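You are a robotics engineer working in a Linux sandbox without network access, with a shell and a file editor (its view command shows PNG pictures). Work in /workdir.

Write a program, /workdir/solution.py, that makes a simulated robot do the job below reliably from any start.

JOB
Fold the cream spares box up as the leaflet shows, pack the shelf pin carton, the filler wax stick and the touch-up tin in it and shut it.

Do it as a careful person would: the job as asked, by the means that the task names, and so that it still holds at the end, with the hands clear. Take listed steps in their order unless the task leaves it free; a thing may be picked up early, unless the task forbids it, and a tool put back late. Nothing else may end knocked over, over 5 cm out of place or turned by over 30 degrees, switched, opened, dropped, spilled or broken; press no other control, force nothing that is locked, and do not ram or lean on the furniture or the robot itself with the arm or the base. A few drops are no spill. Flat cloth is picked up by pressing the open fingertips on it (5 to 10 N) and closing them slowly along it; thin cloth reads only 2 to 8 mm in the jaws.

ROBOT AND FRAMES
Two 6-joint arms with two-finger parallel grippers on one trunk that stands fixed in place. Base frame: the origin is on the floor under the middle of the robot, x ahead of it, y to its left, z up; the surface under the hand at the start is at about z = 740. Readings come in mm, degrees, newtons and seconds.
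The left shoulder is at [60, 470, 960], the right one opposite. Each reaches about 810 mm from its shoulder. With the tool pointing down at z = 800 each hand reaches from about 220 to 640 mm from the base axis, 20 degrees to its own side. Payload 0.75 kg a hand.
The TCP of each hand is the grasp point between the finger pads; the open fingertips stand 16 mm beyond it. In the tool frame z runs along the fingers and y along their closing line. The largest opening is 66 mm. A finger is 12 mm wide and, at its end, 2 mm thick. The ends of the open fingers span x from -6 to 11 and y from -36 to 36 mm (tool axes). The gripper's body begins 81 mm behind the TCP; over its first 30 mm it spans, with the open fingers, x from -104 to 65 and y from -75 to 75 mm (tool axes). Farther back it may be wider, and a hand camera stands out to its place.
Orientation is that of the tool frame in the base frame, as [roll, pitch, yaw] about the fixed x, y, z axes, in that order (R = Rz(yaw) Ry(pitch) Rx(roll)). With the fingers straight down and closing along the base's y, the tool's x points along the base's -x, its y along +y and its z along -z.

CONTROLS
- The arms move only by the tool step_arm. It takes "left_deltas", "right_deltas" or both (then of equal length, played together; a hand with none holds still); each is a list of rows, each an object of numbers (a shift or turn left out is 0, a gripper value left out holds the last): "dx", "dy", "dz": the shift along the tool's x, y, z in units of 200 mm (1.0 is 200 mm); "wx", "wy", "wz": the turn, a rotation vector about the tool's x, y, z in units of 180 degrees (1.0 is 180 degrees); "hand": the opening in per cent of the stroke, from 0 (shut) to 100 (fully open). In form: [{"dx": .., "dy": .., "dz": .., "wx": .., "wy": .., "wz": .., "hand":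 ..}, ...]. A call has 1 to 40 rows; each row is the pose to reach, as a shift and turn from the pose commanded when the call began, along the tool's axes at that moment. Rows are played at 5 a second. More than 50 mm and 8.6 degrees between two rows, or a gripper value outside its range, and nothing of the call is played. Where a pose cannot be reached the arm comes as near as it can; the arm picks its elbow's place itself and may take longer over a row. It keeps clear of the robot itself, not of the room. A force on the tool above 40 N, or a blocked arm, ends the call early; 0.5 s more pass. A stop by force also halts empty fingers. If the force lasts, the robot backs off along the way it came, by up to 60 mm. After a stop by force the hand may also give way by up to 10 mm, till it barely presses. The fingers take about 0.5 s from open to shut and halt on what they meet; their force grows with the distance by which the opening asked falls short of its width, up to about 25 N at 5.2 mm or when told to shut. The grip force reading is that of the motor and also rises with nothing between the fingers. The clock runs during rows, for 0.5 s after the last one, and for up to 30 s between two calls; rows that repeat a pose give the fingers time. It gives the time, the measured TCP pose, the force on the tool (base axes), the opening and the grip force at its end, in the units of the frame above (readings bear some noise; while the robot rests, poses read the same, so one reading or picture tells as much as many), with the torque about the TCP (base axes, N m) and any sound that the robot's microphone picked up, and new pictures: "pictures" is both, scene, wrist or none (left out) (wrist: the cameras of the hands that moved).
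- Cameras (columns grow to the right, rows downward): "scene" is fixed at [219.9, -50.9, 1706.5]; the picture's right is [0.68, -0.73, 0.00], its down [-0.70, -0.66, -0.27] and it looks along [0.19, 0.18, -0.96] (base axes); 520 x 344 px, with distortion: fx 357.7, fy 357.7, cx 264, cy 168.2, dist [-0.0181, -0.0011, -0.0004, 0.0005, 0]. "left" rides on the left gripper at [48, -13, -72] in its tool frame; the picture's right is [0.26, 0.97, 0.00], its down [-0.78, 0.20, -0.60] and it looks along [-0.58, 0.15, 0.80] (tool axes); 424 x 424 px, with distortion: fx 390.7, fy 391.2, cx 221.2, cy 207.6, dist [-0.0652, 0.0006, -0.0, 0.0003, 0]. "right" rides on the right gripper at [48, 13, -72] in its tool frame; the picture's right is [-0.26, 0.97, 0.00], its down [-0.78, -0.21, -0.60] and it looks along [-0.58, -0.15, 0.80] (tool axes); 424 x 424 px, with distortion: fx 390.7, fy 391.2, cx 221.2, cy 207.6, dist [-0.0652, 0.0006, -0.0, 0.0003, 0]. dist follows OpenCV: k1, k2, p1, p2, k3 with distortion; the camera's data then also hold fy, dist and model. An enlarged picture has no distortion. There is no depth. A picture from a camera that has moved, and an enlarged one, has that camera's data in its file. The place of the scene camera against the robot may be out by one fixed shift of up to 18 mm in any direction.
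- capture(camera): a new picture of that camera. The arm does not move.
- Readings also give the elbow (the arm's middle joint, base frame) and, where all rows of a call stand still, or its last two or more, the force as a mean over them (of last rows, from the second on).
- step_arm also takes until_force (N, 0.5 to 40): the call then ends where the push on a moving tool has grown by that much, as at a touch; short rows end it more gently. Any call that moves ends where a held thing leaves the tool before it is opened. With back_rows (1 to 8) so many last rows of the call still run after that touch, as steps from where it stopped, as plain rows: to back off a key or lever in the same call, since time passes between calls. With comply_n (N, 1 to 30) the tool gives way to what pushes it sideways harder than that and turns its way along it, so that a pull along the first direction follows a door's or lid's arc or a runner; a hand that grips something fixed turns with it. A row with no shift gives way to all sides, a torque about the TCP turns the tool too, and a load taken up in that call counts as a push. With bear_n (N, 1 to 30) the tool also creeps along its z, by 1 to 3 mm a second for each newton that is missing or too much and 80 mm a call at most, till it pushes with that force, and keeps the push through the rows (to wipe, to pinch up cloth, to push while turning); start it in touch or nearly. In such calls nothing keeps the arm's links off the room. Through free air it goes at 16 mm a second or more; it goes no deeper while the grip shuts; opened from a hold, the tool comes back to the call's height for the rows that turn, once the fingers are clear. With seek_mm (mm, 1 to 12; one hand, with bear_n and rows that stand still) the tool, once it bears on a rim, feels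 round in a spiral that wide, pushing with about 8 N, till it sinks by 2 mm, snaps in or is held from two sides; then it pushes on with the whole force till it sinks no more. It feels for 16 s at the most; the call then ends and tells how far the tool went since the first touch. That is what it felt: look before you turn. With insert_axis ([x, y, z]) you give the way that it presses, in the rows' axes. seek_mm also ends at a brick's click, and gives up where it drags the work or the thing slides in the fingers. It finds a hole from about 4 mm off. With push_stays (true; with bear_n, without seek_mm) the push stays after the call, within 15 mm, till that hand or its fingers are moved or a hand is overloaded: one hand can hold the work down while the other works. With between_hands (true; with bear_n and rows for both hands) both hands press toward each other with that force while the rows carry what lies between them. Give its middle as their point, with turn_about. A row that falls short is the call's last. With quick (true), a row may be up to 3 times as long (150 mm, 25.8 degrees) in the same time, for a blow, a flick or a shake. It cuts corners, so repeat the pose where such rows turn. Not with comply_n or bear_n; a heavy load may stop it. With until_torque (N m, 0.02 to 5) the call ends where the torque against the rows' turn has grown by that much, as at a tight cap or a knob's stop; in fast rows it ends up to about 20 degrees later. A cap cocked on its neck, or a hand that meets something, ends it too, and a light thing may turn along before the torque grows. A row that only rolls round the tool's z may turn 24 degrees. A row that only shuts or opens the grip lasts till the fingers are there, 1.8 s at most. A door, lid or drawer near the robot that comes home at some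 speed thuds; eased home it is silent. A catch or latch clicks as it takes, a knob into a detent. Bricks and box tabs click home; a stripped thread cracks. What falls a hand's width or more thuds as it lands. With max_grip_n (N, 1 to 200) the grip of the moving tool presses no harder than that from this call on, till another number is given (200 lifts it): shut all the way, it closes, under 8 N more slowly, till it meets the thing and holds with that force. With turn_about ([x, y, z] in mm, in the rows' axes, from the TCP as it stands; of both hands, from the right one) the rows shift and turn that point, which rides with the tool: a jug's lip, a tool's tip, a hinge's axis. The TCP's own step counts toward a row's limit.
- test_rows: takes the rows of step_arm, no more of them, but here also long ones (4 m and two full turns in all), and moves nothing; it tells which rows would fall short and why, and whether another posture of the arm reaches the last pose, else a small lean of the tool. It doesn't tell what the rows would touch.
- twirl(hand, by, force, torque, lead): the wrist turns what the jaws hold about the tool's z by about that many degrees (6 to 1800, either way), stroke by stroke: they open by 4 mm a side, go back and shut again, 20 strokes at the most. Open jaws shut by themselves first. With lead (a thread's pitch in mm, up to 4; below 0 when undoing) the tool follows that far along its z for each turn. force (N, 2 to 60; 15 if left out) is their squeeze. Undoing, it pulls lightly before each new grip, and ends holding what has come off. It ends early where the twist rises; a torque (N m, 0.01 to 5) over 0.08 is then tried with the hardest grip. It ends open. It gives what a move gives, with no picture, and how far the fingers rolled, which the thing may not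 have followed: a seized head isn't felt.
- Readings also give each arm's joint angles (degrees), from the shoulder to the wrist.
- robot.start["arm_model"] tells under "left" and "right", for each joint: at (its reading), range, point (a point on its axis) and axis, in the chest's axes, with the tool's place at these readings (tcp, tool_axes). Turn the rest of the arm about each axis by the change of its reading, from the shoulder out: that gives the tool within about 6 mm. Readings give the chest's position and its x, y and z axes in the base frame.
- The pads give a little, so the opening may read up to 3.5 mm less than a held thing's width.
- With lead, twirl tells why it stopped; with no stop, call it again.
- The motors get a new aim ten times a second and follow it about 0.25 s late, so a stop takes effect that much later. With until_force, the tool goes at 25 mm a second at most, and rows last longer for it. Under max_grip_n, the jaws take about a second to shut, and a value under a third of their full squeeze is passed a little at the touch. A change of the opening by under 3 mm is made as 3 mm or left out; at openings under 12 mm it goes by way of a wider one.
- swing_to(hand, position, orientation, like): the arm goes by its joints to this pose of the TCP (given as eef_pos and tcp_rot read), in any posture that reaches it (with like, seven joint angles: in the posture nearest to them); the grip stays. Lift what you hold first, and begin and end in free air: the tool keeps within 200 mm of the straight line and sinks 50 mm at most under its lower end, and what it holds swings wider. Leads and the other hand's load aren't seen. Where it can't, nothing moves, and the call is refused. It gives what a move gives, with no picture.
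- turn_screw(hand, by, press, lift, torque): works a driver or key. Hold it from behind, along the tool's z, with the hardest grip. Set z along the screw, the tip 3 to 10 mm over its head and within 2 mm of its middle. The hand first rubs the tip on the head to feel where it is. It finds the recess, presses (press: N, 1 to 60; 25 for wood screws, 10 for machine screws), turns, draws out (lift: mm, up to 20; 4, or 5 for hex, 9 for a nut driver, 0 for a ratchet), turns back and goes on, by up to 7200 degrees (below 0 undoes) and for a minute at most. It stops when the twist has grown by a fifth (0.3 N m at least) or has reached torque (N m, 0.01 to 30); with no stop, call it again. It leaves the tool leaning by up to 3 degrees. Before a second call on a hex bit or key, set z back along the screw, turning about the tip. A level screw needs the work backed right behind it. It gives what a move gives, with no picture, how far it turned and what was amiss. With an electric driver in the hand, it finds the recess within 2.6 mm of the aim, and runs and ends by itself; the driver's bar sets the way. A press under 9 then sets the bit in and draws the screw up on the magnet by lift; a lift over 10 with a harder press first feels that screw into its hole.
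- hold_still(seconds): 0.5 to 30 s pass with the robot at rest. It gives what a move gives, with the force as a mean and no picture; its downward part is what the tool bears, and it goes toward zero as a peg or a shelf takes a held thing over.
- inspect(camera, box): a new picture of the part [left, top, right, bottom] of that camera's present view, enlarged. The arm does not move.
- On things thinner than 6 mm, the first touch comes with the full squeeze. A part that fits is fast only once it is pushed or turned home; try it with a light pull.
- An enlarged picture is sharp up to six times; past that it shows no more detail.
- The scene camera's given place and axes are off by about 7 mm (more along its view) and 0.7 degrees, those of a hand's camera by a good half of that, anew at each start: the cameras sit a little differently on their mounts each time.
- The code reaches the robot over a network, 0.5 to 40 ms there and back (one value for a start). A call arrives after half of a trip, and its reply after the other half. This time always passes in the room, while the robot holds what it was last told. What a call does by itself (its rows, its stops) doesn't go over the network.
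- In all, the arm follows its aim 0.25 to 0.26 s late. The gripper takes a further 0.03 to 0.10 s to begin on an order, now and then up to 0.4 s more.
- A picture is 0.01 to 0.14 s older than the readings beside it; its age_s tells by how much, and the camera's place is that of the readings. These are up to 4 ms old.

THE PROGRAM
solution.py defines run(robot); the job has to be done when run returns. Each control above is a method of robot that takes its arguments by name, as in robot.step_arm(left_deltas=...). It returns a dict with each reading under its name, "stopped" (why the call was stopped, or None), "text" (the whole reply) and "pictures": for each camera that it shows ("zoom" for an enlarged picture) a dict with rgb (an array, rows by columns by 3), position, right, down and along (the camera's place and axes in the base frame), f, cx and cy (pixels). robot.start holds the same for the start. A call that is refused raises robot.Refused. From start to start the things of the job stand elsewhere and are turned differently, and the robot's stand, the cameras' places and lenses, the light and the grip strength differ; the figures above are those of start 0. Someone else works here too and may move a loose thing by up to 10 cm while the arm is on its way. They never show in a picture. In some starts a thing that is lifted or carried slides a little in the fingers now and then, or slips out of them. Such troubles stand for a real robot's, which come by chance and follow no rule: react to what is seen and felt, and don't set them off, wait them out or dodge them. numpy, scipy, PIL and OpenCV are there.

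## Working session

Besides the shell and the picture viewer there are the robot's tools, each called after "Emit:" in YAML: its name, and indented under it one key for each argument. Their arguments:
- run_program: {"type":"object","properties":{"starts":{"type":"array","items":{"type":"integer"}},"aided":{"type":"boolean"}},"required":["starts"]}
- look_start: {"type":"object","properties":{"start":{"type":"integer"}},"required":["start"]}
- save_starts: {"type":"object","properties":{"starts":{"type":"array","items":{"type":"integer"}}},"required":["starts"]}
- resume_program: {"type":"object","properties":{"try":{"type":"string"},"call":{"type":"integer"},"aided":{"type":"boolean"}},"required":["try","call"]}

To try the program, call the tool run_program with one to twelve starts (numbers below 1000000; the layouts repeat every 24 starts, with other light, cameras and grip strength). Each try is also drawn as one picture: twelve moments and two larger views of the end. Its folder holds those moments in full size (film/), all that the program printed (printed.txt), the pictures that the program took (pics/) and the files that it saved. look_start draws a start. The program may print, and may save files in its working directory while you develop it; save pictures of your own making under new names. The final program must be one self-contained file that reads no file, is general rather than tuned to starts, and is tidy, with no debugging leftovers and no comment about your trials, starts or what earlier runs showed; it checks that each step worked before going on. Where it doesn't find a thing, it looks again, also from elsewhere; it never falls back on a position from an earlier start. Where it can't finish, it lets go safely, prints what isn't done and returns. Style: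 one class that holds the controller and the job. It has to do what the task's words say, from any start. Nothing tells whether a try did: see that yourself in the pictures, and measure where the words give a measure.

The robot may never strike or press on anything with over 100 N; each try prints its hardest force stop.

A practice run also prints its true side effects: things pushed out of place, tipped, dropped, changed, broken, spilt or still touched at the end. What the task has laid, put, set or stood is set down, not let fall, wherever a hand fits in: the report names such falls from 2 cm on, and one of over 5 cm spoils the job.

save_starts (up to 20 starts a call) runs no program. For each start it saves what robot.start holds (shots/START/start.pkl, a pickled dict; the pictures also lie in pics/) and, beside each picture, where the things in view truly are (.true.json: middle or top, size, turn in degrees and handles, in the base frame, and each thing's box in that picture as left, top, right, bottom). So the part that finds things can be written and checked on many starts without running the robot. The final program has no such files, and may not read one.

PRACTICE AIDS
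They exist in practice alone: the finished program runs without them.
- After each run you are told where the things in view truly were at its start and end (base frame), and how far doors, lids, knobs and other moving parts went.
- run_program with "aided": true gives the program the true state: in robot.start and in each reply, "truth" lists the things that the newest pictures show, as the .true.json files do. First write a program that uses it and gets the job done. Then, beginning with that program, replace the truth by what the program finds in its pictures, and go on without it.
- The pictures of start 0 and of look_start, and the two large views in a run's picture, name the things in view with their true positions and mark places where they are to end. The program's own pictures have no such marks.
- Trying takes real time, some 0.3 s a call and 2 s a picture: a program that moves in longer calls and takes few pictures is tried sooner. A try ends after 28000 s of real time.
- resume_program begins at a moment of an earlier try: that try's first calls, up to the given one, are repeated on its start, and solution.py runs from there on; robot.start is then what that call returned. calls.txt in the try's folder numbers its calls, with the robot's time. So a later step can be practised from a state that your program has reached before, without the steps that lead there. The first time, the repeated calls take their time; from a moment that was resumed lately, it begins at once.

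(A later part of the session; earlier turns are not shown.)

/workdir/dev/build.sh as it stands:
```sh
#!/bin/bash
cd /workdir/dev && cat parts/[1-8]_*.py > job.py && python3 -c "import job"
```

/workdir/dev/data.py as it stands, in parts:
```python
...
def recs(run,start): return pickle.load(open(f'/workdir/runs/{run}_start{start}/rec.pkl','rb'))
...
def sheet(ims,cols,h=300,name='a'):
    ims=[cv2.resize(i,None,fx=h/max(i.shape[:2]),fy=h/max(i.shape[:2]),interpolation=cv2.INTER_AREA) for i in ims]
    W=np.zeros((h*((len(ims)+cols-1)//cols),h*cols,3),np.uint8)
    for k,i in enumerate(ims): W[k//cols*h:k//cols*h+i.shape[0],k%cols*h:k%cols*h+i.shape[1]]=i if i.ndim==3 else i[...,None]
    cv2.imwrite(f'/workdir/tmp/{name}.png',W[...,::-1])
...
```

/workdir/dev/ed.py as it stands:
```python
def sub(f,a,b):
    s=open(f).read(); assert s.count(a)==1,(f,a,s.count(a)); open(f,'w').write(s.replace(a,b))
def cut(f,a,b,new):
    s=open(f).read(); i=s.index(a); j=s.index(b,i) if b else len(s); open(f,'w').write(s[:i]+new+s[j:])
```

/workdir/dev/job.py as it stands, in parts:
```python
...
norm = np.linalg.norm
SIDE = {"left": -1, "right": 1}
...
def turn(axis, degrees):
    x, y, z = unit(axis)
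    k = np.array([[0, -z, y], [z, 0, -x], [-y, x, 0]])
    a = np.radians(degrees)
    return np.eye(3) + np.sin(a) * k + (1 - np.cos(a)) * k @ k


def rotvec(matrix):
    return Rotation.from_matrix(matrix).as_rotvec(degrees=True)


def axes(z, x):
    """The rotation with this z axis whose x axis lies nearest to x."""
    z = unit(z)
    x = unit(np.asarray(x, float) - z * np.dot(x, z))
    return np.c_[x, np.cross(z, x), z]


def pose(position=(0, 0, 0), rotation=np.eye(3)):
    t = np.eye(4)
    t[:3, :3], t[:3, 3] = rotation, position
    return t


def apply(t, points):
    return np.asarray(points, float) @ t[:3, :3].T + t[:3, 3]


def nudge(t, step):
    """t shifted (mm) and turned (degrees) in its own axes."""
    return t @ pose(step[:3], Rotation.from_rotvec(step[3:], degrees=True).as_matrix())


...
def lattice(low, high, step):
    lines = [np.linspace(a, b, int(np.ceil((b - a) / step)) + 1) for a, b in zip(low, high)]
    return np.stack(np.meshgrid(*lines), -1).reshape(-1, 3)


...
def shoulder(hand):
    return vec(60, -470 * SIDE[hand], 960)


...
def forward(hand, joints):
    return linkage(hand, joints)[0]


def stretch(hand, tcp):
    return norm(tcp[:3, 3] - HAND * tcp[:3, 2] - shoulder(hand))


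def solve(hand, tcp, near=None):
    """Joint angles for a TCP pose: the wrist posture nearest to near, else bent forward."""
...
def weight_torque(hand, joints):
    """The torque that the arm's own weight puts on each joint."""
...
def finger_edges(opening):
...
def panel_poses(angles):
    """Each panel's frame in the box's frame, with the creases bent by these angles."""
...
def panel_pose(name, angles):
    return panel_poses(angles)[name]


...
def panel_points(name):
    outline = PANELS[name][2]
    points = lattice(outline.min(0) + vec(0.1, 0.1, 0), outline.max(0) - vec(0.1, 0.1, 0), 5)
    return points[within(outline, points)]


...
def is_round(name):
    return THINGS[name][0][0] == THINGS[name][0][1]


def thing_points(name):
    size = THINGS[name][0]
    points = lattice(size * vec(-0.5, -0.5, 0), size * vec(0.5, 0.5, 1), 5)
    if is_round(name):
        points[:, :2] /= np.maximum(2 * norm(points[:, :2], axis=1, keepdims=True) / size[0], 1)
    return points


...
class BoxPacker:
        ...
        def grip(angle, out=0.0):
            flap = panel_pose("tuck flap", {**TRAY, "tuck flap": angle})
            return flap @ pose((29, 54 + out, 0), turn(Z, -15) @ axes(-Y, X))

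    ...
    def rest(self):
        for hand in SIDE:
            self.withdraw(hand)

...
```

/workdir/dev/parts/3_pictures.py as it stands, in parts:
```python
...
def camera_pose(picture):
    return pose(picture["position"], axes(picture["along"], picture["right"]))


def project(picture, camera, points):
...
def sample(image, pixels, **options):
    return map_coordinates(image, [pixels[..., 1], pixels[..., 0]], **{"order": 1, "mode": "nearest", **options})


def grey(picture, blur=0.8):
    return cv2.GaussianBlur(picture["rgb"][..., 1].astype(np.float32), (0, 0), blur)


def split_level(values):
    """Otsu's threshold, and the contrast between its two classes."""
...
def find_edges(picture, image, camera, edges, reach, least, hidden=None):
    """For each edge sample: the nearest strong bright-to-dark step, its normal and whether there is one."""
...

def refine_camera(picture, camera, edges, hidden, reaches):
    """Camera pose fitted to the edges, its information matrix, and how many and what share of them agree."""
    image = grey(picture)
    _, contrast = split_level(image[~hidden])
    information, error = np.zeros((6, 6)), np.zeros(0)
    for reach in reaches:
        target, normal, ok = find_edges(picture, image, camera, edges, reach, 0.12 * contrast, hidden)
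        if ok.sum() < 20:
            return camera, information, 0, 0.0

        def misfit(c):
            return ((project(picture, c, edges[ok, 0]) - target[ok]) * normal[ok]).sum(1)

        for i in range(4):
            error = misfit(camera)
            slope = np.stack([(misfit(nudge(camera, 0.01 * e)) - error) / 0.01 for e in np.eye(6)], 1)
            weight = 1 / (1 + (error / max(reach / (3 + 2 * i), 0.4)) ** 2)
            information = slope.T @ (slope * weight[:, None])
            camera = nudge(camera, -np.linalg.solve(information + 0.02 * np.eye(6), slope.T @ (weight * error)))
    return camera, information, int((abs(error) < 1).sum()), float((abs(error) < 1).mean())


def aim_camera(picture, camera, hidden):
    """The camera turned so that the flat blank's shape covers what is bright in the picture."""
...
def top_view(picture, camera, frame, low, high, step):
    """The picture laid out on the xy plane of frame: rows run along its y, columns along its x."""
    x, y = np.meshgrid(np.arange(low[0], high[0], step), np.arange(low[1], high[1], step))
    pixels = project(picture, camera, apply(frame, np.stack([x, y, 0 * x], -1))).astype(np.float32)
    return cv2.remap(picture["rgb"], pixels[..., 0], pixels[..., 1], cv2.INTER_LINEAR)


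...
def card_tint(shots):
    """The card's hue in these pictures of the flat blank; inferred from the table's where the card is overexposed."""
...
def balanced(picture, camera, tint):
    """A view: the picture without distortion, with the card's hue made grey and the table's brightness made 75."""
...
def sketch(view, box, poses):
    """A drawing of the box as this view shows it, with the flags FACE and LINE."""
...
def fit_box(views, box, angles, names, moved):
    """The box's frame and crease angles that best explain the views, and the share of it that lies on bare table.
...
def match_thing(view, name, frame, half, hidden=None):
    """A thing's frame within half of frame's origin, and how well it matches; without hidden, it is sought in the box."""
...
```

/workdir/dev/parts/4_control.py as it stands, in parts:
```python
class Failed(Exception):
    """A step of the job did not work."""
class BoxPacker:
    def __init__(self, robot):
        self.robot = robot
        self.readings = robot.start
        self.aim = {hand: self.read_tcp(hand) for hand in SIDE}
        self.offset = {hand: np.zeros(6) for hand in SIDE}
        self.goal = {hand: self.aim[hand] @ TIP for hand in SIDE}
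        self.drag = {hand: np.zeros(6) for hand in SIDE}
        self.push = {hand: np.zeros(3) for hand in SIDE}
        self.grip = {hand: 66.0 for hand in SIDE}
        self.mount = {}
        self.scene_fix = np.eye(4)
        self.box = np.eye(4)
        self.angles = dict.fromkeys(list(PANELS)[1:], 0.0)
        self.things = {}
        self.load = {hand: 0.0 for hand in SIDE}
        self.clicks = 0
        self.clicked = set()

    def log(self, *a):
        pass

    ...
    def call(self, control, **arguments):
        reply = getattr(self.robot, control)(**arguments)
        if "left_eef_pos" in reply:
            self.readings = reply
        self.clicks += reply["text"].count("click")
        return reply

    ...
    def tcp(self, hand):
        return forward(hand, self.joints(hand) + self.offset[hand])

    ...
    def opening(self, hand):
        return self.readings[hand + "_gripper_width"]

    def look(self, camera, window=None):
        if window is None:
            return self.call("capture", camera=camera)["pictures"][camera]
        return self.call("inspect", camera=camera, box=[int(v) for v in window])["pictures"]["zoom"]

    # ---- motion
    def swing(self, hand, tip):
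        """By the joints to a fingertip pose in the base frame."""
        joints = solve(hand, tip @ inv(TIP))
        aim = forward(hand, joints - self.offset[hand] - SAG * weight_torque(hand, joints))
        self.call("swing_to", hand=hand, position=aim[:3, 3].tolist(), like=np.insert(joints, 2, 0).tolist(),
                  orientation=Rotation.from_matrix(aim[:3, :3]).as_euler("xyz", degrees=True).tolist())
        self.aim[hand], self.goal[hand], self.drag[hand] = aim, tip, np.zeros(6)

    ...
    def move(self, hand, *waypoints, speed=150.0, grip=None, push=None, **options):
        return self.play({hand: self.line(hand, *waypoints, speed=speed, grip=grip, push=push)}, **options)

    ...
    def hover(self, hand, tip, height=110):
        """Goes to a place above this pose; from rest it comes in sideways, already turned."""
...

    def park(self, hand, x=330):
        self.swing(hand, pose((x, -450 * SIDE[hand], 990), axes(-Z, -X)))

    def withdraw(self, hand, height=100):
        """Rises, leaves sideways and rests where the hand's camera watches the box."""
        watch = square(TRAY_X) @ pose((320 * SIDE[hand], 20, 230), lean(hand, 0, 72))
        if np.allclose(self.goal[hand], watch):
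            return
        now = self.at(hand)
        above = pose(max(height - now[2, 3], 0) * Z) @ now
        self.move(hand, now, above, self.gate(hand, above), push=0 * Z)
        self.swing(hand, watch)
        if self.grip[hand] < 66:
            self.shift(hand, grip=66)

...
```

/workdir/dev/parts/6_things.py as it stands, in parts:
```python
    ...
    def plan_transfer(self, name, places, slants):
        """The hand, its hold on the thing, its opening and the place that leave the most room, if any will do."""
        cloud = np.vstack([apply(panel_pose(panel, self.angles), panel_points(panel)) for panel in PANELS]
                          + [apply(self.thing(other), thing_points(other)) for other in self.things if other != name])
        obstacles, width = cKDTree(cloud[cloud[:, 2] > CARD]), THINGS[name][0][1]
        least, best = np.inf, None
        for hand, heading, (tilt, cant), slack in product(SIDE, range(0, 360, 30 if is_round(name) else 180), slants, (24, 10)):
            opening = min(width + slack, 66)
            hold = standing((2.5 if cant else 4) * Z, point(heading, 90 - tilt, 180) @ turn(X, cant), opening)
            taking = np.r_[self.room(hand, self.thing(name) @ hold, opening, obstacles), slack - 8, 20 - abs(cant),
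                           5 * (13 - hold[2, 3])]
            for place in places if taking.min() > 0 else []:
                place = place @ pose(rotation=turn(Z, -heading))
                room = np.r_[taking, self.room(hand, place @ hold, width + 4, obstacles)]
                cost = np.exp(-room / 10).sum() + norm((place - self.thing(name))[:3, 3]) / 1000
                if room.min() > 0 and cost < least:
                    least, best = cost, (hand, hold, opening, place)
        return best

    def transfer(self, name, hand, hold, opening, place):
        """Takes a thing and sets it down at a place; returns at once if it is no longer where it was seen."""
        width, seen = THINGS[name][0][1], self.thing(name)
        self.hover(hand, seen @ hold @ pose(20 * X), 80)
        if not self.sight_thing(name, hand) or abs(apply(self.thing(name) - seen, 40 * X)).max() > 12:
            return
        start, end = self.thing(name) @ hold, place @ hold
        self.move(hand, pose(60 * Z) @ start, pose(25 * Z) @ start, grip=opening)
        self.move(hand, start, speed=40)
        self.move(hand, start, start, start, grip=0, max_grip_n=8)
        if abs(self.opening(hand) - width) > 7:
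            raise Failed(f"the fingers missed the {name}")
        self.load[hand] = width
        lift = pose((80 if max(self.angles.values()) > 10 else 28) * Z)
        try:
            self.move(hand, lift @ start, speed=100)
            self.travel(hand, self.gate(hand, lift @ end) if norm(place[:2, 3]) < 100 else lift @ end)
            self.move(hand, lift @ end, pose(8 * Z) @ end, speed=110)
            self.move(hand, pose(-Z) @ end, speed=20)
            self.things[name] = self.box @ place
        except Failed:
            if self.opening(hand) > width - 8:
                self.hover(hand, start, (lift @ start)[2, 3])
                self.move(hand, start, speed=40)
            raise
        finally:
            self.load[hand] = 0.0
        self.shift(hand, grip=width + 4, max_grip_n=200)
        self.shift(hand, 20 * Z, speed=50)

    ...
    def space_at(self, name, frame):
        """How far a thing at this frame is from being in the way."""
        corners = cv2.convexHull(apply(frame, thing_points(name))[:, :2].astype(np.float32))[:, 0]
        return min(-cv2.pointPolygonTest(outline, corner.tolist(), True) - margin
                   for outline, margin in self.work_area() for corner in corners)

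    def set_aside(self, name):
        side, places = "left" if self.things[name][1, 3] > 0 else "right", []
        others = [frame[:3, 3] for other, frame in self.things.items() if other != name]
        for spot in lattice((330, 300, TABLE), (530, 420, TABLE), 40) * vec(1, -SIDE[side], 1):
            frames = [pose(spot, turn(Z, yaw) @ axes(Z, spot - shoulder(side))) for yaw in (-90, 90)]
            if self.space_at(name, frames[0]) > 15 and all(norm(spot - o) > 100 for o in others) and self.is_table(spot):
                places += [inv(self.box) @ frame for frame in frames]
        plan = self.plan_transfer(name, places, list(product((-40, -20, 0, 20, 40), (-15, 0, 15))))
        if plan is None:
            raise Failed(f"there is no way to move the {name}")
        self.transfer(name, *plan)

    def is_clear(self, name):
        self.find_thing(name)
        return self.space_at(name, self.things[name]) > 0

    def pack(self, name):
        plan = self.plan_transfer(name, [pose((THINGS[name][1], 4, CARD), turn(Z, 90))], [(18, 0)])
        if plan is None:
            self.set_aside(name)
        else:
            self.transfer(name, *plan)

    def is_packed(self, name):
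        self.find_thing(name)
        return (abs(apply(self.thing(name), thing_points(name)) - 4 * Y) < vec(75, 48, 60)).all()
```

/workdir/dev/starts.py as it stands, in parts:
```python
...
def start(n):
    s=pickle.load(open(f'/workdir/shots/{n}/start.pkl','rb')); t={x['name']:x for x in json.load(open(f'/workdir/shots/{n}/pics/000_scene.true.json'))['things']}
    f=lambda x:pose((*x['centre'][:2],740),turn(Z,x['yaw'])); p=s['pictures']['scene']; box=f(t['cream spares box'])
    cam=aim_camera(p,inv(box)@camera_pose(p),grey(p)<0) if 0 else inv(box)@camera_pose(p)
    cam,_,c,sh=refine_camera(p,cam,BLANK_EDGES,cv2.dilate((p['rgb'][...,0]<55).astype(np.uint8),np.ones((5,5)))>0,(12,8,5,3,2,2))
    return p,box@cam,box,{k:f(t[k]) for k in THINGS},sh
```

```bash
cd /workdir/dev && python3 - <<'E'
from ed import *
F='parts/4_control.py'
sub(F,'''        self.mount = {}
''','''        self.mount = {hand: inv(self.aim[hand]) @ camera_pose(robot.start["pictures"][hand]) for hand in SIDE}
        self.tint = {}
''')
sub(F,'''        self.box = np.eye(4)
''','''        self.far = np.inf
        self.box = np.eye(4)
''')
cut(F,'    def look(self','    # ---- motion','''    def look(self, camera, points=None):
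        """A new picture; given points in the base frame, it is enlarged to just hold them."""
        if points is None:
            return self.call("capture", camera=camera)["pictures"][camera]
        whole = self.robot.start["pictures"][camera]
        pixels, size = project(whole, self.scene_fix @ camera_pose(whole), points), vec(*whole["rgb"].shape[1::-1])
        window = np.r_[np.clip(pixels.min(0) - 12, 0, size - 60), np.clip(pixels.max(0) + 12, 60, size)]
        return self.call("inspect", camera=camera, box=window.astype(int).tolist())["pictures"]["zoom"]

    def view(self, camera, points=None):
        """A balanced picture with its camera's true place; only the scene camera zooms in on the points."""
        if camera in SIDE:
            return balanced(self.look(camera), self.tcp(camera) @ self.mount[camera], self.tint[camera])
        picture = self.look(camera, points)
        return balanced(picture, self.scene_fix @ camera_pose(picture), self.tint[camera])

''')
cut(F,'    def park(self','    def withdraw','''    def park(self, hand):
        """Takes a raised hand out of the scene camera's way."""
        self.swing(hand, pose((330, -450 * SIDE[hand], 990), axes(-Z, -X)))

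''')
F='parts/5_sight.py'
open(F,'w').write('''    # ---- calibration
    def find_blank(self):
        """Matches the flat blank's outline in the scene camera's picture."""
        picture = self.look("scene")
        step, low, high, half = 4.0, vec(-200, -700), vec(950, 700), 80
        flat = top_view(picture, self.scene_fix @ camera_pose(picture), pose((TABLE + CARD) * Z), low, high, step)
        best = -np.inf
        for yaw in range(-180, 180, 3):
            shape = np.zeros((2 * half + 1, 2 * half + 1), np.float32)
            cv2.fillPoly(shape, [(OUTLINE @ turn(Z, yaw)[:2, :2].T / step + half).round().astype(np.int32)], 1)
            inside, outside = shape - cv2.erode(shape, np.ones((9, 9))), cv2.dilate(shape, np.ones((9, 9))) - shape
            scores = cv2.matchTemplate(flat[..., 1].astype(np.float32), inside / inside.sum() - outside / outside.sum(),
                                       cv2.TM_CCORR)
            _, score, _, at = cv2.minMaxLoc(scores)
            if score > best:
                best, self.box = score, pose((*(low + step * (np.array(at) + half)), TABLE), turn(Z, yaw))

    def face(self, hand, target, heading, roll=0.0, pitch=0.0, distance=320.0):
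        """Turns a hand's camera on a place on the table, if the arm can."""
        g = SIDE[hand]
        rotation = turn(Z, g * heading) @ turn(X, g * roll) @ turn(Y, -pitch) @ axes(-Z, -X)
        camera = pose(rotation=rotation) @ inv(TIP) @ self.mount[hand]
        tip = pose(target - distance * camera[:3, 2] - camera[:3, 3], rotation)
        tip[0, 3], tip[2, 3] = np.clip(tip[0, 3], 250, 540), max(tip[2, 3], TABLE + 90)
        joints = solve(hand, tip @ inv(TIP))
        if not (230 < stretch(hand, tip @ inv(TIP)) < 585 and 20 < joints[4] < 120 and abs(joints[5]) < 170):
            return False
        try:
            self.swing(hand, tip)
        except self.robot.Refused:
            return False
        return True

    def photograph_blank(self, hand):
        """Pictures of the blank from well-spread directions, each with the joints' readings."""
        shots = []
        for heading, roll, pitch, u, v, distance in ((5, -18, 0, 30, 40, 330), (10, 20, 12, 60, 20, 250),
                                                     (55, 0, -20, 50, 30, 340), (70, -28, 12, 50, 60, 260),
                                                     (95, 28, 10, 50, 30, 330), (135, 0, 0, 40, 60, 280)):
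            if any(self.face(hand, apply(self.box, (SIDE[hand] * (u + 90 * (1 - ease)), v, 0)),
                             heading, roll * ease, pitch * ease, distance) for ease in np.linspace(1, 0, 6)):
                shots.append((self.joints(hand), self.look(hand)))
        self.park(hand)
        return shots

    def calibrate(self):
        """Finds the joints' offsets, the cameras' mounts and the blank's place from pictures of the blank."""
        sights, brightest = [], {}
        for hand in SIDE:
            shots, fitted = self.photograph_blank(hand), []
            images = [grey(picture) for _, picture in shots]
            brightest[hand] = shots[0][1], np.max(images, 0)
            fingers = brightest[hand][1] < 0.6 * split_level(np.concatenate(images))[0]
            hidden = cv2.dilate(fingers.astype(np.uint8), np.ones((9, 9))) > 0
            for joints, picture in shots:
                camera = aim_camera(picture, inv(self.box) @ camera_pose(picture), hidden)
                camera, information = refine_camera(picture, camera, hidden, (30, 20, 12, 8, 5, 3, 3))
                if information is not None:
                    spread = inv(information + 1e-6 * np.eye(6)) + np.diag([0.3, 0.3, 0.3, 0.06, 0.06, 0.06]) ** 2
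                    sights.append((hand, joints, camera, np.linalg.cholesky(inv(spread)).T))
                    fitted.append((picture, camera))
            if len(fitted) < 3:
                raise Failed(f"the {hand} camera did not make out the blank")
            self.tint[hand] = card_tint(fitted)
        box, mounts, edges, finger_sights = self.box, dict(self.mount), finger_edges(66), {}

        def adopt(x):
            self.box = nudge(box, vec(x[24], x[25], x[27], 0, 0, x[26]))
            for i, hand in enumerate(SIDE):
                self.offset[hand] = x[12 * i:12 * i + 6].copy()
                self.mount[hand] = nudge(mounts[hand], x[12 * i + 6:12 * i + 12])

        def misfit(x):
            adopt(x)
            errors = [x / np.r_[np.tile([1.5, 0.5, 0.7, 3, 3, 3, 6, 6, 8, 0.4, 0.4, 0.4], 2), 30, 30, 5, 1.0]]
            for hand, joints, camera, weight in sights:
                gap = inv(self.box @ camera) @ forward(hand, joints + self.offset[hand]) @ self.mount[hand]
                errors.append(weight @ np.r_[gap[:3, 3], rotvec(gap[:3, :3])])
            for hand, (target, normal, ok) in finger_sights.items():
                seen = project(brightest[hand][0], self.mount[hand], edges[:, 0])
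                errors.append(((seen - target) * normal).sum(1)[ok] / 1.5)
            return np.concatenate(errors)

        fit = least_squares(misfit, np.zeros(28), loss="soft_l1", f_scale=2)
        for reach in (14, 4):
            adopt(fit.x)
            for hand, (picture, image) in brightest.items():
                finger_sights[hand] = find_edges(picture, image, self.mount[hand], edges, reach, 10)
            fit = least_squares(misfit, fit.x, loss="soft_l1", f_scale=2)
        self.log("cal", fit.cost, len(sights), fit.x)
        if fit.cost > 150:
            adopt(0 * fit.x)
            raise Failed("the pictures of the blank disagree")
        adopt(fit.x)

    def scene_camera(self):
        """The scene camera's place in the frame of the flat blank, and its enlarged picture of the blank."""
        self.find_blank()
        picture = self.look("scene", apply(self.box, BLANK_EDGES[:, 0]))
        camera, information = refine_camera(picture, inv(self.box) @ camera_pose(picture), grey(picture) < 0, (12, 8, 5, 3, 3))
        if information is None:
            raise Failed("the scene camera did not make out the blank")
        return camera, picture

    def survey(self):
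        """Calibrates all cameras and both arms on the blank, which has to stay where it is meanwhile."""
        for hand in SIDE:
            self.park(hand)
        camera, picture = self.scene_camera()
        before = camera_pose(picture) @ inv(camera)
        self.calibrate()
        box, (camera, picture) = self.box, self.scene_camera()
        if abs(apply(camera_pose(picture) @ inv(camera) - before, BLANK_EDGES[:, 0])[:, :2]).max() > 4:
            raise Failed("the blank has moved")
        self.box, self.scene_fix = box, box @ camera @ inv(camera_pose(picture))
        self.far = apply(box, BLANK_EDGES[:, 0])[:, 0].max() + 40
        self.tint["scene"] = card_tint([(picture, camera)])

    def is_surveyed(self):
        return "scene" in self.tint

    # ---- sight
    def locate(self, *names):
        """Finds the box anew, and the angles of the named creases."""
        for moved in (False, True):
            points = np.vstack([apply(self.box @ frame, RIMS[name]) + 110 * moved * way
                                for name, frame in panel_poses(self.angles).items() for way in (X, -X, Y, -Y)])
            views = [self.view(camera, points) for camera in ("scene", *SIDE) if self.grip.get(camera, 66) > 15]
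            box, angles, misfit = fit_box(views, self.box, self.angles, names, moved)
            self.fitted(views, box, angles, names, misfit)
            if misfit < 0.04:
                self.box, self.angles = box, angles
                return
        raise Failed("the box does not look as it should")

    def thing(self, name):
        """Where a thing was last seen, in the box's frame."""
        return inv(self.box) @ self.things[name]

    def spot_thing(self, name, camera, middle, half, least=0.25):
        """Seeks a thing on the table, within half of middle, in a new picture."""
        frame = pose((*middle[:2], self.box[2, 3]))
        view = self.view(camera, apply(frame, lattice((-half, -half, 0), (half, half, 0), half)))
        place, score = match_thing(view, name, frame, (half, half), sketch(view, self.box, panel_poses(self.angles)) > 0)
        self.matched(name, camera, place, score)
        if score > least:
            self.things[name] = place
        return score > least

    def find_thing(self, name):
        """Seeks a thing where it last was, then all over the table with the arms away, then with the hands' cameras."""
        if name in self.things and self.spot_thing(name, "scene", self.things[name][:, 3], 70, 0.4):
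            return
        for hand in SIDE:
            self.park(hand)
        found = any(self.spot_thing(name, "scene", (430, y), 280) for y in (250, -250))
        for hand, x, y in product(SIDE, (260, 420, 580), (380, 240)):
            spot = vec(x, -y * SIDE[hand], TABLE)
            if not found and self.face(hand, spot, 60):
                found = self.spot_thing(name, hand, spot, 160)
                self.park(hand)
        self.rest()
        if not found:
            raise Failed(f"the {name} is nowhere to be seen")

    def free_spots(self, spots):
        """Those places where the scene camera shows nothing bright on the table."""
        view = self.view("scene", spots)
        clutter = (1 - view["wood"]) * (view["rgb"].max(2) > 120)
        around = project(view, view["camera"], spots[:, None] + lattice((-45, -45, 0), (45, 45, 0), 5))
        return spots[sample(clutter, around, mode="constant").mean(1) < 0.1]

''')
F='parts/3_pictures.py'
cut(F,'def refine_camera','        def misfit(c)','''def refine_camera(picture, camera, hidden, reaches):
    """The camera's pose fitted to the flat blank's edges, and its information matrix if enough of them agree."""
    image, edges = grey(picture), BLANK_EDGES
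    _, contrast = split_level(image[~hidden])
    for reach in reaches:
        target, normal, ok = find_edges(picture, image, camera, edges, reach, 0.12 * contrast, hidden)
        if ok.sum() < 20:
            return camera, None

''')
sub(F,'''    return camera, information, int((abs(error) < 1).sum()), float((abs(error) < 1).mean())
''','''    agree = abs(error) < 1
    return camera, information if agree.sum() > 100 and agree.mean() > 0.85 else None
''')
F='parts/6_things.py'
sub(F,'''        cloud = np.vstack([apply(panel_pose(panel, self.angles), panel_points(panel)) for panel in PANELS]
                          + [apply(self.thing(other), thing_points(other)) for other in self.things if other != name])
''','''        others = [other for other in self.things if other != name and norm(self.thing(other)[:2, 3]) > 100]
        cloud = np.vstack([apply(frame, panel_points(panel)) for panel, frame in panel_poses(self.angles).items()]
                          + [apply(self.thing(other), thing_points(other)) for other in others])
''')
cut(F,'    def transfer(','        self.move(hand, start, start, start','''    def has_stayed(self, name, hand):
        """Looks at a thing with the hand's camera, and tells whether it is about where it was last seen."""
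        seen = self.things[name]
        if not self.spot_thing(name, hand, seen[:, 3], 130):
            self.withdraw(hand)
            self.find_thing(name)
            return False
        now = self.things[name]
        self.things[name] = now = pose(now[:3, 3], seen[:3, :3] if is_round(name) else
                                       axes(Z, now[:3, 0] * np.sign(now[:3, 0] @ seen[:3, 0])))
        return abs(apply(now - seen, [30 * X, -30 * X])).max() < 12

    def transfer(self, name, places, slants):
        """Takes a thing to the handiest of these places, if there is a way to."""
        for _ in range(4):
            plan = self.plan_transfer(name, places, slants)
            if plan is None:
                return False
            hand, hold, opening, place = plan
            self.hover(hand, self.thing(name) @ hold @ pose(20 * X), 80)
            if self.has_stayed(name, hand):
                self.move(hand, pose(60 * Z) @ self.thing(name) @ hold, pose(25 * Z) @ self.thing(name) @ hold)
                if self.has_stayed(name, hand):
                    self.carry(name, hand, self.thing(name) @ hold, opening, place @ hold)
                    self.things[name] = self.box @ place
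                    return True
            self.withdraw(hand)
        raise Failed(f"the {name} was not where it had been seen")

    def carry(self, name, hand, start, opening, end):
        """Grips a thing gently at one fingertip pose and sets it down at another; on trouble it is put back."""
        width = THINGS[name][0][1]
        self.move(hand, self.at(hand), pose(24 * Z) @ start, grip=opening)
        self.move(hand, start, speed=40)
''')
sub(F,'norm(place[:2, 3]) < 100 else','norm(end[:2, 3]) < 100 else')
sub(F,'''            self.things[name] = self.box @ place
        except''','''        except''')
cut(F,'        for spot in lattice((330','    def is_clear','''        for spot in self.free_spots(lattice((330, 300, TABLE), (530, 420, TABLE), 40) * vec(1, -SIDE[side], 1)):
            frames = [pose(spot, turn(Z, yaw) @ axes(Z, spot - shoulder(side))) for yaw in (-90, 90)]
            if self.space_at(name, frames[0]) > 15 and all(norm(spot - o) > 100 for o in others):
                places += [inv(self.box) @ frame for frame in frames]
        if not self.transfer(name, places, list(product((-40, -20, 0, 20, 40), (-15, 0, 15)))):
            raise Failed(f"there is no way to move the {name}")

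''')
cut(F,'    def is_clear',None,'''    def is_clear(self, name):
        self.locate()
        for other in THINGS:
            if other == name or other not in self.things:
                self.find_thing(other)
        return self.space_at(name, self.things[name]) > 0

    def pack(self, name):
        if not self.transfer(name, [pose((THINGS[name][1], 4, CARD), turn(Z, 90))], [(18, 0)]):
            self.set_aside(name)

    def is_packed(self, name):
        self.locate()
        view = self.view("scene", apply(self.box, RIMS["base"]))
        place, score = match_thing(view, name, self.box @ pose(CARD * Z), (70, 36))
        self.matched(name, "box", place, score)
        return score > 0.1

''')
E
grep -h "\] cal" ../runs/0*/log.txt | awk '{print $4}' | sort -n | awk '{a[NR]=$1} END{print NR,a[1],a[int(NR/2)],a[NR-3],a[NR-1],a[NR]}'; grep -h "\] cal" ../runs/052*/log.txt | cut -c1-60
```

```text
62 17.7 35.01 81.24 117.05 117.23
[29 31s] cal 17.7 [ -0.2  -0.    0.2  -1.5   1.6   1.5   1.1
[29 31s] cal 17.99 [ -0.2  -0.    0.2  -1.5   1.6   1.6   1.
[29 31s] cal 117.23 [ -0.    0.5  -0.9   0.3  -0.1   2.3   1
[29 31s] cal 117.05 [ -0.    0.5  -0.9   0.3  -0.1   2.2   1
[29 32s] cal 81.35 [ 1.3  0.3 -0.6 -3.3 -0.9  0.4  1.3 -1.  
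[29 32s] cal 81.24 [ 1.3  0.3 -0.6 -3.3 -0.9  0.4  1.3 -1.  
[27 29s] cal 18.69 [ 1.   0.5 -0.4 -3.1 -1.  -2.  -0.1 -1.6 
[27 29s] cal 18.7 [ 1.   0.5 -0.4 -3.1 -1.  -2.  -0.1 -1.6 -
[27 29s] cal 41.65 [ 0.3  0.6 -0.3 -3.  -0.3 -0.1 -1.6 -0.9 
[27 29s] cal 41.41 [ 0.3  0.6 -0.3 -3.  -0.3 -0.1 -1.6 -0.9 
[29 32s] cal 22.61 [-1.6 -0.6  0.9  2.5 -0.4  0.5  3.  -0.1 
[29 32s] cal 22.33 [-1.6 -0.6  0.9  2.5 -0.4  0.5  3.  -0.1 
[29 32s] cal 24.23 [ -0.9  -0.2   0.6   0.2   0.9  -0.5  -3.
[29 32s] cal 23.94 [ -0.9  -0.2   0.6   0.2   0.9  -0.5  -2.
[29 32s] cal 44.18 [ 0.6  0.2 -0.3 -0.4 -0.  -5.  -3.2 -4.  
[29 32s] cal 44.02 [ 0.6  0.2 -0.3 -0.4 -0.  -5.  -3.2 -4.  
```

```bash
cd /workdir/dev && ./build.sh && cat > t_cal.py <<'E'
from data import *
import job
np.set_printoptions(precision=1,suppress=True,linewidth=200)
class R:
    class Refused(Exception): pass
class Rep(BoxPacker):
    def __init__(s,run,st):
        s.R=recs(run,st); r=R(); r.start=pickle.load(open(f'/workdir/shots/{st}/start.pkl','rb')) if st<24 else pickle.load(open(f'/workdir/shots/0/start.pkl','rb')); super().__init__(r)
        s.C=[r for r in s.R if 'calibrate' in r['where']]; s.box=s.C[0]['box']; s.mount=dict(s.C[0]['mount']); s.g=[r for r in s.R if r['gauge'] is not None]
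    def photograph_blank(s,h):
        o=[]
        for r in s.C:
            if r['cam']==h: s.readings=r['read']; o.append((s.joints(h),r['pic']))
        return o
_ls=job.least_squares; last={}
def ls(f,x,**k): last['fit']=_ls(f,x,**k); last['c']={n:c.cell_contents for n,c in zip(f.__code__.co_freevars,f.__closure__)}; return last['fit']
job.least_squares=ls
if __name__=='__main__':
  ims=[]
  for st in eval(sys.argv[2]):
    s=Rep(sys.argv[1],st)
    try: s.calibrate()
    except Failed as e: print(e)
    f=last['fit']; c=last['c']; n=len(c['sights']); N=len(f.x); e=f.fun
    print(st,'cost',round(f.cost),'prior',(e[:N]**2).sum().round(),'views',norm(e[N:N+6*n].reshape(-1,6),axis=1),'fingers',len(e)-N-6*n,(e[N+6*n:]**2).sum().round(),'z',f.x[27].round(2))
    for h in SIDE:
        p,im=c['brightest'][h]; im=cv2.cvtColor(im.astype(np.uint8),cv2.COLOR_GRAY2RGB); t,nn,ok=c['finger_sights'][h]
        for a,b,o in zip(project(p,s.mount[h],c['edges'][:,0]),t,ok):
            cv2.circle(im,a.round().astype(int),1,(0,255,0),-1)
            if o: cv2.circle(im,b.round().astype(int),1,(255,0,0),-1)
        ims.append(im)
  sheet(ims[:4],4,424)
E
python3 t_cal.py 052 '[1,14,0,2,5,9,19,20]'
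```

```text
1 cost 117 prior 17.0 views [3.9 2.7 2.6 2.7 7.8 5.5 5.2 3.4 5.6 5.2 7.3 5.9] fingers 82 7.0 z -0.38
14 cost 81 prior 11.0 views [ 3.3  3.2  2.6  1.9  5.9 10.5  2.1  2.4  1.6  1.4  5.6  3.5] fingers 83 3.0 z -0.23
0 cost 18 prior 6.0 views [1.8 1.7 1.  1.9 1.4 1.4 1.5 1.  0.8 1.3 0.8 1.5] fingers 84 9.0 z -0.0
2 cost 41 prior 10.0 views [2.9 2.8 2.2 5.1 6.1 2.4 1.3 1.1 0.6 1.2 1.1] fingers 83 5.0 z 0.25
5 cost 24 prior 8.0 views [2.5 1.1 1.4 1.2 1.7 2.  1.9 2.  1.2 1.4 2.2 1.6] fingers 84 6.0 z -0.21
9 cost 44 prior 24.0 views [2.8 1.7 0.6 1.1 0.9 1.  1.7 2.  2.5 6.  2.1 2.4] fingers 80 10.0 z -0.13
19 cost 19 prior 9.0 views [1.5 1.9 1.1 1.3 2.  1.  0.8 0.9 2.2 1.  1.7] fingers 84 6.0 z -0.64
20 cost 22 prior 8.0 views [1.7 0.8 1.4 2.  1.  2.  1.5 2.3 1.1 1.4 1.9 2.8] fingers 82 3.0 z 0.44
```

View /workdir/tmp/a.png

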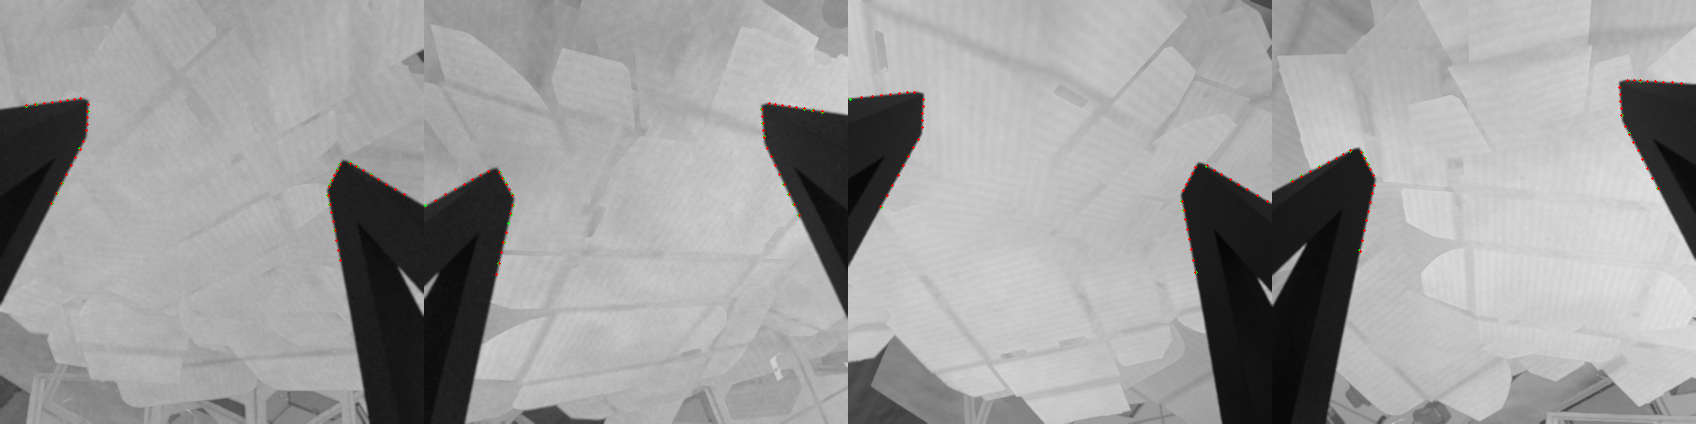

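```bash
cd /workdir/dev && python3 - <<'E'
from t_cal import *
np.set_printoptions(precision=2)
for st in (1,14):
    s=Rep('052',st); s.calibrate(); c=last['c']
    for h,q,cam,w in c['sights']:
        M=inv(s.box)@forward(h,q+s.offset[h])@s.mount[h]; gap=inv(cam)@M
        tip=inv(s.mount[h])@TIP
        print(st,h[0],q.round().astype(int),'tip',((M-cam)@tip)[:3,3].round(1),'rot',rotvec(gap[:3,:3]),'sd',np.sqrt(np.diag(inv(w.T@w)))[[0,2,3]],'tq',weight_torque(h,q)[1:5].round(1))
E
```

```text
1 l [62 39 57 -4 90 57] tip [ 0.9 -1.4 -2.3] rot [-0.55  0.1  -0.07] sd [0.77 0.39 0.22] tq [ 8.   3.3  0.1 -0. ]
1 l [ 55  19 112  11  28  37] tip [-0.3  0.2 -0.5] rot [-0.21  0.05 -0.02] sd [0.57 0.37 0.11] tq [5.9 2.8 0.  0.3]
1 l [ 51  34  56  -1 105  -4] tip [ 0.6 -0.8 -0.3] rot [0.04 0.17 0.  ] sd [0.71 0.38 0.1 ] tq [ 7.7  3.2  0.  -0.1]
1 l [ 62  22 111 -42  39  21] tip [ 0.2 -0.1 -0.3] rot [-0.19  0.12 -0.01] sd [0.45 0.58 0.1 ] tq [6.  2.7 0.2 0.1]
1 l [ 24  50  44  19 108 -66] tip [1.  0.9 1.8] rot [ 0.01 -0.37  0.05] sd [0.45 0.36 0.07] tq [ 8.6  3.1 -0.2 -0.2]
1 l [ 38  50  44   0  87 -97] tip [-0.4  0.5 -0.8] rot [ 0.17 -0.08  0.27] sd [0.5  0.54 0.12] tq [ 8.7  3.3 -0.1 -0. ]
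1 r [70 42 53 -5 95 65] tip [-0.5  1.4  1.5] rot [ 0.02 -0.15  0.06] sd [0.6  0.49 0.1 ] tq [ 8.2  3.3  0.1 -0.1]
1 r [ 64  17 116   4  25  52] tip [ 0.1 -0.3  0.9] rot [ 0.17 -0.13  0.02] sd [0.38 0.38 0.07] tq [5.6 2.7 0.  0.3]
1 r [ 59  38  51   1 111   4] tip [0.5 2.1 0.9] rot [ 0.25  0.11 -0.06] sd [0.6  0.39 0.1 ] tq [ 7.9  3.2 -0.  -0.1]
1 r [ 68  15 122 -46  39  31] tip [-0.6 -0.8  0.3] rot [-0.18  0.17  0.18] sd [0.39 0.39 0.08] tq [5.2 2.5 0.2 0. ]
1 r [ 27  38  67  19  97 -67] tip [ 0.1 -0.6 -1.3] rot [-0.1   0.53  0.24] sd [0.47 0.4  0.08] tq [ 7.7  3.  -0.2 -0.2]
1 r [ 39  37  68   0  76 -96] tip [ 0.4  1.2 -3. ] rot [-0.39 -0.05 -0.16] sd [0.49 0.79 0.17] tq [ 7.8  3.2 -0.1 -0. ]
14 l [ 70  45  47  -6 100  65] tip [ 0.  -0.3 -0.8] rot [-0.19  0.13 -0.12] sd [0.58 0.37 0.1 ] tq [ 8.4  3.2  0.1 -0.1]
14 l [ 60  12 123   9  22  44] tip [-0.6  0.2 -0. ] rot [-0.16 -0.02 -0.12] sd [0.44 0.42 0.08] tq [5.  2.6 0.  0.3]
14 l [ 56  31  62   0 106   1] tip [ 0.8 -0.7 -0. ] rot [0.12 0.19 0.  ] sd [0.66 0.36 0.09] tq [ 7.4  3.2 -0.  -0.1]
14 l [ 66  14 123 -47  38  30] tip [ 0.2 -0.5  0.1] rot [0.08 0.08 0.08] sd [0.47 0.45 0.08] tq [5.1 2.5 0.2 0. ]
14 l [ 24  36  71  18  96 -70] tip [1.4 0.2 0.8] rot [-0.13 -0.23 -0.04] sd [0.41 0.39 0.08] tq [ 7.5  3.  -0.2 -0.2]
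14 l [ 38  36  70   0  75 -97] tip [0.2 1.7 0.5] rot [0.35 0.13 0.59] sd [0.46 0.38 0.08] tq [ 7.7  3.2 -0.1 -0. ]
14 r [70 45 47 -4 98 64] tip [ 0.  -0.3 -0.6] rot [-0.1  -0.07  0.09] sd [0.6  0.43 0.12] tq [ 8.4  3.3  0.1 -0. ]
14 r [ 64  17 114   4  26  53] tip [0.3 0.2 0.1] rot [-0.15 -0.01  0.06] sd [0.4  0.46 0.09] tq [5.7 2.7 0.  0.3]
14 r [ 61  38  50   2 111   6] tip [-0.4 -0.2  0.2] rot [ 0.09 -0.08  0.07] sd [0.58 0.38 0.1 ] tq [ 7.9  3.2 -0.  -0.1]
14 r [ 71  17 118 -45  41  32] tip [ 0.  -0.  -0.4] rot [ 0.01 -0.06 -0.05] sd [0.41 0.4  0.08] tq [5.5 2.5 0.2 0. ]
14 r [ 29  36  71  20  95 -65] tip [-0.7 -0.5  1.3] rot [ 0.06  0.28 -0.06] sd [0.45 0.43 0.09] tq [ 7.6  3.  -0.3 -0.2]
14 r [ 42  36  67   1  76 -94] tip [-0.2  0.8 -0.6] rot [ 0.08  0.02 -0.14] sd [0.48 0.57 0.13] tq [ 7.8  3.2 -0.1 -0. ]
```

```bash
cd /workdir/dev && cat > t_cal2.py <<'E'
from t_cal import *
np.set_printoptions(precision=2)
def refit(s,S,extra,n,sig):
    box=s.box; M=dict(s.C[0]['mount'])
    def f(x):
        b=nudge(box,vec(x[24],x[25],x[27],0,0,x[26])); E=[x/np.r_[np.tile([1.5,.5,.7,3,3,3,6,6,8,.4,.4,.4],2),30,30,5,1,np.tile(sig*np.ones(n),2)]]
        for h,q,cam,w in S:
            i=int(h=='right'); T=extra(h,q+x[12*i:12*i+6],x[28+n*i:28+n*i+n])@nudge(M[h],x[12*i+6:12*i+12]); g=inv(b@cam)@T; E.append(w@np.r_[g[:3,3],rotvec(g[:3,:3])])
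        return np.concatenate(E)
    r=_ls(f,np.zeros(28+2*n),loss='soft_l1',f_scale=2); return r
from t_cal import _ls
EX={'gain':(lambda h,q,p:forward(h,q+p*np.radians(q-vec(50,30,80,0,70,0))),6,1),'load':(lambda h,q,p:forward(h,q+p*weight_torque(h,q)),6,1),
 'base':(lambda h,q,p:nudge(pose(shoulder(h)),p)@pose(-shoulder(h))@forward(h,q),6,2),'mount':(lambda h,q,p:nudge(forward(h,q),p),6,5)}
if __name__=='__main__':
  for st in (1,14,2,9,0,5):
    s=Rep('052',st); s.calibrate(); S=last['c']['sights']; print(st,round(last['fit'].cost),'age',np.array([r['pic'].get('age_s',-1) for r in s.C]))
    for k,a in EX.items():
        r=refit(s,S,*a); print('   ',k,round(r.cost),r.x[28:] if st in(1,14) else '')
E
python3 t_cal2.py
```

```text
1 117 age [0.1  0.08 0.09 0.09 0.09 0.11 0.09 0.07 0.09 0.09 0.1  0.1 ]
    gain 81 [ 0.13 -0.04 -0.16 -0.26 -0.27 -0.17 -0.34 -0.25 -0.11 -0.12 -0.27 -0.19]
    load 89 [ 0.    0.06 -0.33  1.02  0.43  1.88 -0.    0.05 -0.64  1.41  0.02  0.9 ]
    base 58 [ 0.08 -1.74  0.52  0.38  0.93  0.26 -0.09  1.73 -0.96 -1.02 -0.11  1.17]
    mount 107 [ 0.05  0.58 -0.65 -0.27 -0.24 -1.68 -0.35  2.14  1.2   0.43  0.22  3.77]
14 81 age [0.13 0.1  0.1  0.1  0.12 0.12 0.1  0.11 0.11 0.13 0.12 0.11]
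    gain 52 [-0.05 -0.51 -0.46 -0.23 -0.38 -0.18  0.2  -0.36 -0.35 -0.22 -0.28 -0.06]
    load 64 [ 0.   -0.    0.07  1.57  0.69  1.18 -0.   -0.01  0.13  0.57  0.42  0.97]
    base 54 [-0.09 -0.28 -0.86  0.55  0.82 -0.76  0.09  0.28  0.43 -0.29  0.42 -0.73]
    mount 77 [-0.64  0.83  1.83  0.   -0.03 -0.69 -1.3   0.43 -0.13  0.38  0.18  0.55]
2 41 age [0.05 0.03 0.05 0.06 0.03 0.05 0.03 0.04 0.05 0.03 0.04]
    gain 20 
    load 28 
    base 6 
    mount 34 
9 44 age [0.04 0.05 0.04 0.05 0.04 0.03 0.03 0.04 0.04 0.02 0.04 0.03]
    gain 24 
    load 26 
    base 11 
    mount 30 
0 18 age [0.03 0.05 0.05 0.03 0.05 0.05 0.03 0.05 0.03 0.05 0.05 0.04]
    gain 5 
    load 6 
    base 6 
    mount 8 
5 24 age [0.05 0.05 0.03 0.04 0.03 0.03 0.04 0.04 0.05 0.04 0.04 0.02]
    gain 15 
    load 16 
    base 7 
    mount 16 
```

```bash
cd /workdir/dev && python3 - <<'E'
from t_cal2 import *
B=lambda h,q,p:nudge(pose(shoulder(h)),p)@pose(-shoulder(h))@forward(h,q)
EX={'none':(lambda h,q,p:forward(h,q),1,1),'base':(B,6,2),'tilt':(lambda h,q,p:B(h,q,np.r_[0,0,0,p,0]),2,1),'shift':(lambda h,q,p:B(h,q,np.r_[p,0,0,0]),3,3)}
for st in (2,9,0,5,19,20):
    s=Rep('052',st); s.calibrate(); S=last['c']['sights']; R=s.C[0]['read']; print(st,round(last['fit'].cost),R['chest position'],R['chest axes'][0],'off',last['fit'].x[:3],last['fit'].x[12:15], 'q-read',s.joints('right')-np.delete(s.readings['right_joint angles'],2))
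    for k,a in EX.items():
        r=refit(s,S,*a); print('   ',k,round(r.cost),r.x[28:] if k!='none' else '',r.x[27].round(1))
E
```

```text
2 41 [0.1, -0.1, 960.1] [1.0, 0.0, 0.0] off [ 0.3   0.57 -0.25] [ 0.12  0.07 -0.24] q-read [-0.04 -0.01 -0.03  0.09  0.02  0.03]
    none 36  0.3
    base 6 [-0.   -0.93 -0.63  0.35 -0.59 -0.22  0.01  0.93 -0.19 -0.1   0.22  0.13] 0.2
    tilt 7 [ 0.32 -0.68 -0.09  0.2 ] 0.2
    shift 25 [ 0.01 -3.3  -4.82 -0.01  3.26  0.01] 0.4
9 44 [-0.0, 0.1, 960.0] [1.0, 0.0, 0.0] off [ 0.6   0.23 -0.35] [-0.14 -0.02  0.47] q-read [ 0.03  0.02 -0.01  0.05  0.04  0.01]
    none 34  -0.2
    base 11 [-0.02 -1.   -0.75  0.02  0.04 -0.35  0.03  1.    0.77 -0.12 -0.53 -0.05] -0.0
    tilt 14 [-0.06 -0.02 -0.05 -0.61] -0.2
    shift 25 [-0.17 -2.26 -0.74  0.16  2.26 -0.11] 0.1
0 18 [-0.0, 0.1, 959.9] [1.0, 0.0, 0.0] off [-0.21 -0.03  0.25] [ 0.71 -0.    0.1 ] q-read [ 0.02 -0.03  0.05  0.01 -0.02  0.07]
    none 8  -0.2
    base 6 [ 0.04 -0.82 -0.06  0.08  0.08  0.16 -0.04  0.82 -0.02 -0.02 -0.06  0.45] 0.0
    tilt 7 [ 0.07  0.04 -0.   -0.12] -0.3
    shift 6 [ 0.21 -1.06 -0.03 -0.21  1.06 -0.47] 0.1
5 24 [-0.0, -0.2, 960.0] [1.0, 0.0, 0.0] off [-0.87 -0.23  0.65] [ 0.73  0.07 -0.25] q-read [-0.03  0.05 -0.07  0.01  0.03  0.02]
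    none 17  -0.2
    base 7 [ 0.06  0.06  0.6   0.08 -0.2   0.49 -0.05 -0.06 -0.36 -0.07  0.32  0.43] -0.1
    tilt 8 [ 0.08 -0.18 -0.08  0.31] -0.1
    shift 17 [ 0.35  0.19  0.32 -0.35 -0.19  0.18] -0.1
19 19 [0.2, 0.1, 960.0] [1.0, 0.0, 0.0] off [ 1.02  0.46 -0.42] [ 0.06 -0.13  0.34] q-read [ 0.03  0.08 -0.1   0.02  0.07  0.1 ]
    none 13  -0.3
    base 8 [-0.04 -0.82  0.24  0.35  0.01 -0.63  0.04  0.82  0.23  0.01 -0.1   0.03] -0.1
    tilt 9 [ 0.29 -0.08  0.01 -0.11] -0.4
    shift 10 [-0.2  -1.41 -0.76  0.21  1.4   0.36] 0.0
20 22 [-0.1, 0.1, 959.8] [1.0, 0.0, 0.0] off [-1.57 -0.58  0.87] [ 0.63 -0.05 -0.16] q-read [-0.04 -0.03  0.04  0.05 -0.02  0.01]
    none 17  -0.1
    base 9 [ 0.08  0.45  0.62 -0.11 -0.28  0.92 -0.08 -0.44  0.03 -0.18  0.31  0.39] -0.2
    tilt 10 [-0.08 -0.25 -0.18  0.33] -0.2
    shift 16 [ 0.47  0.71  0.86 -0.46 -0.7   0.06] -0.1
```

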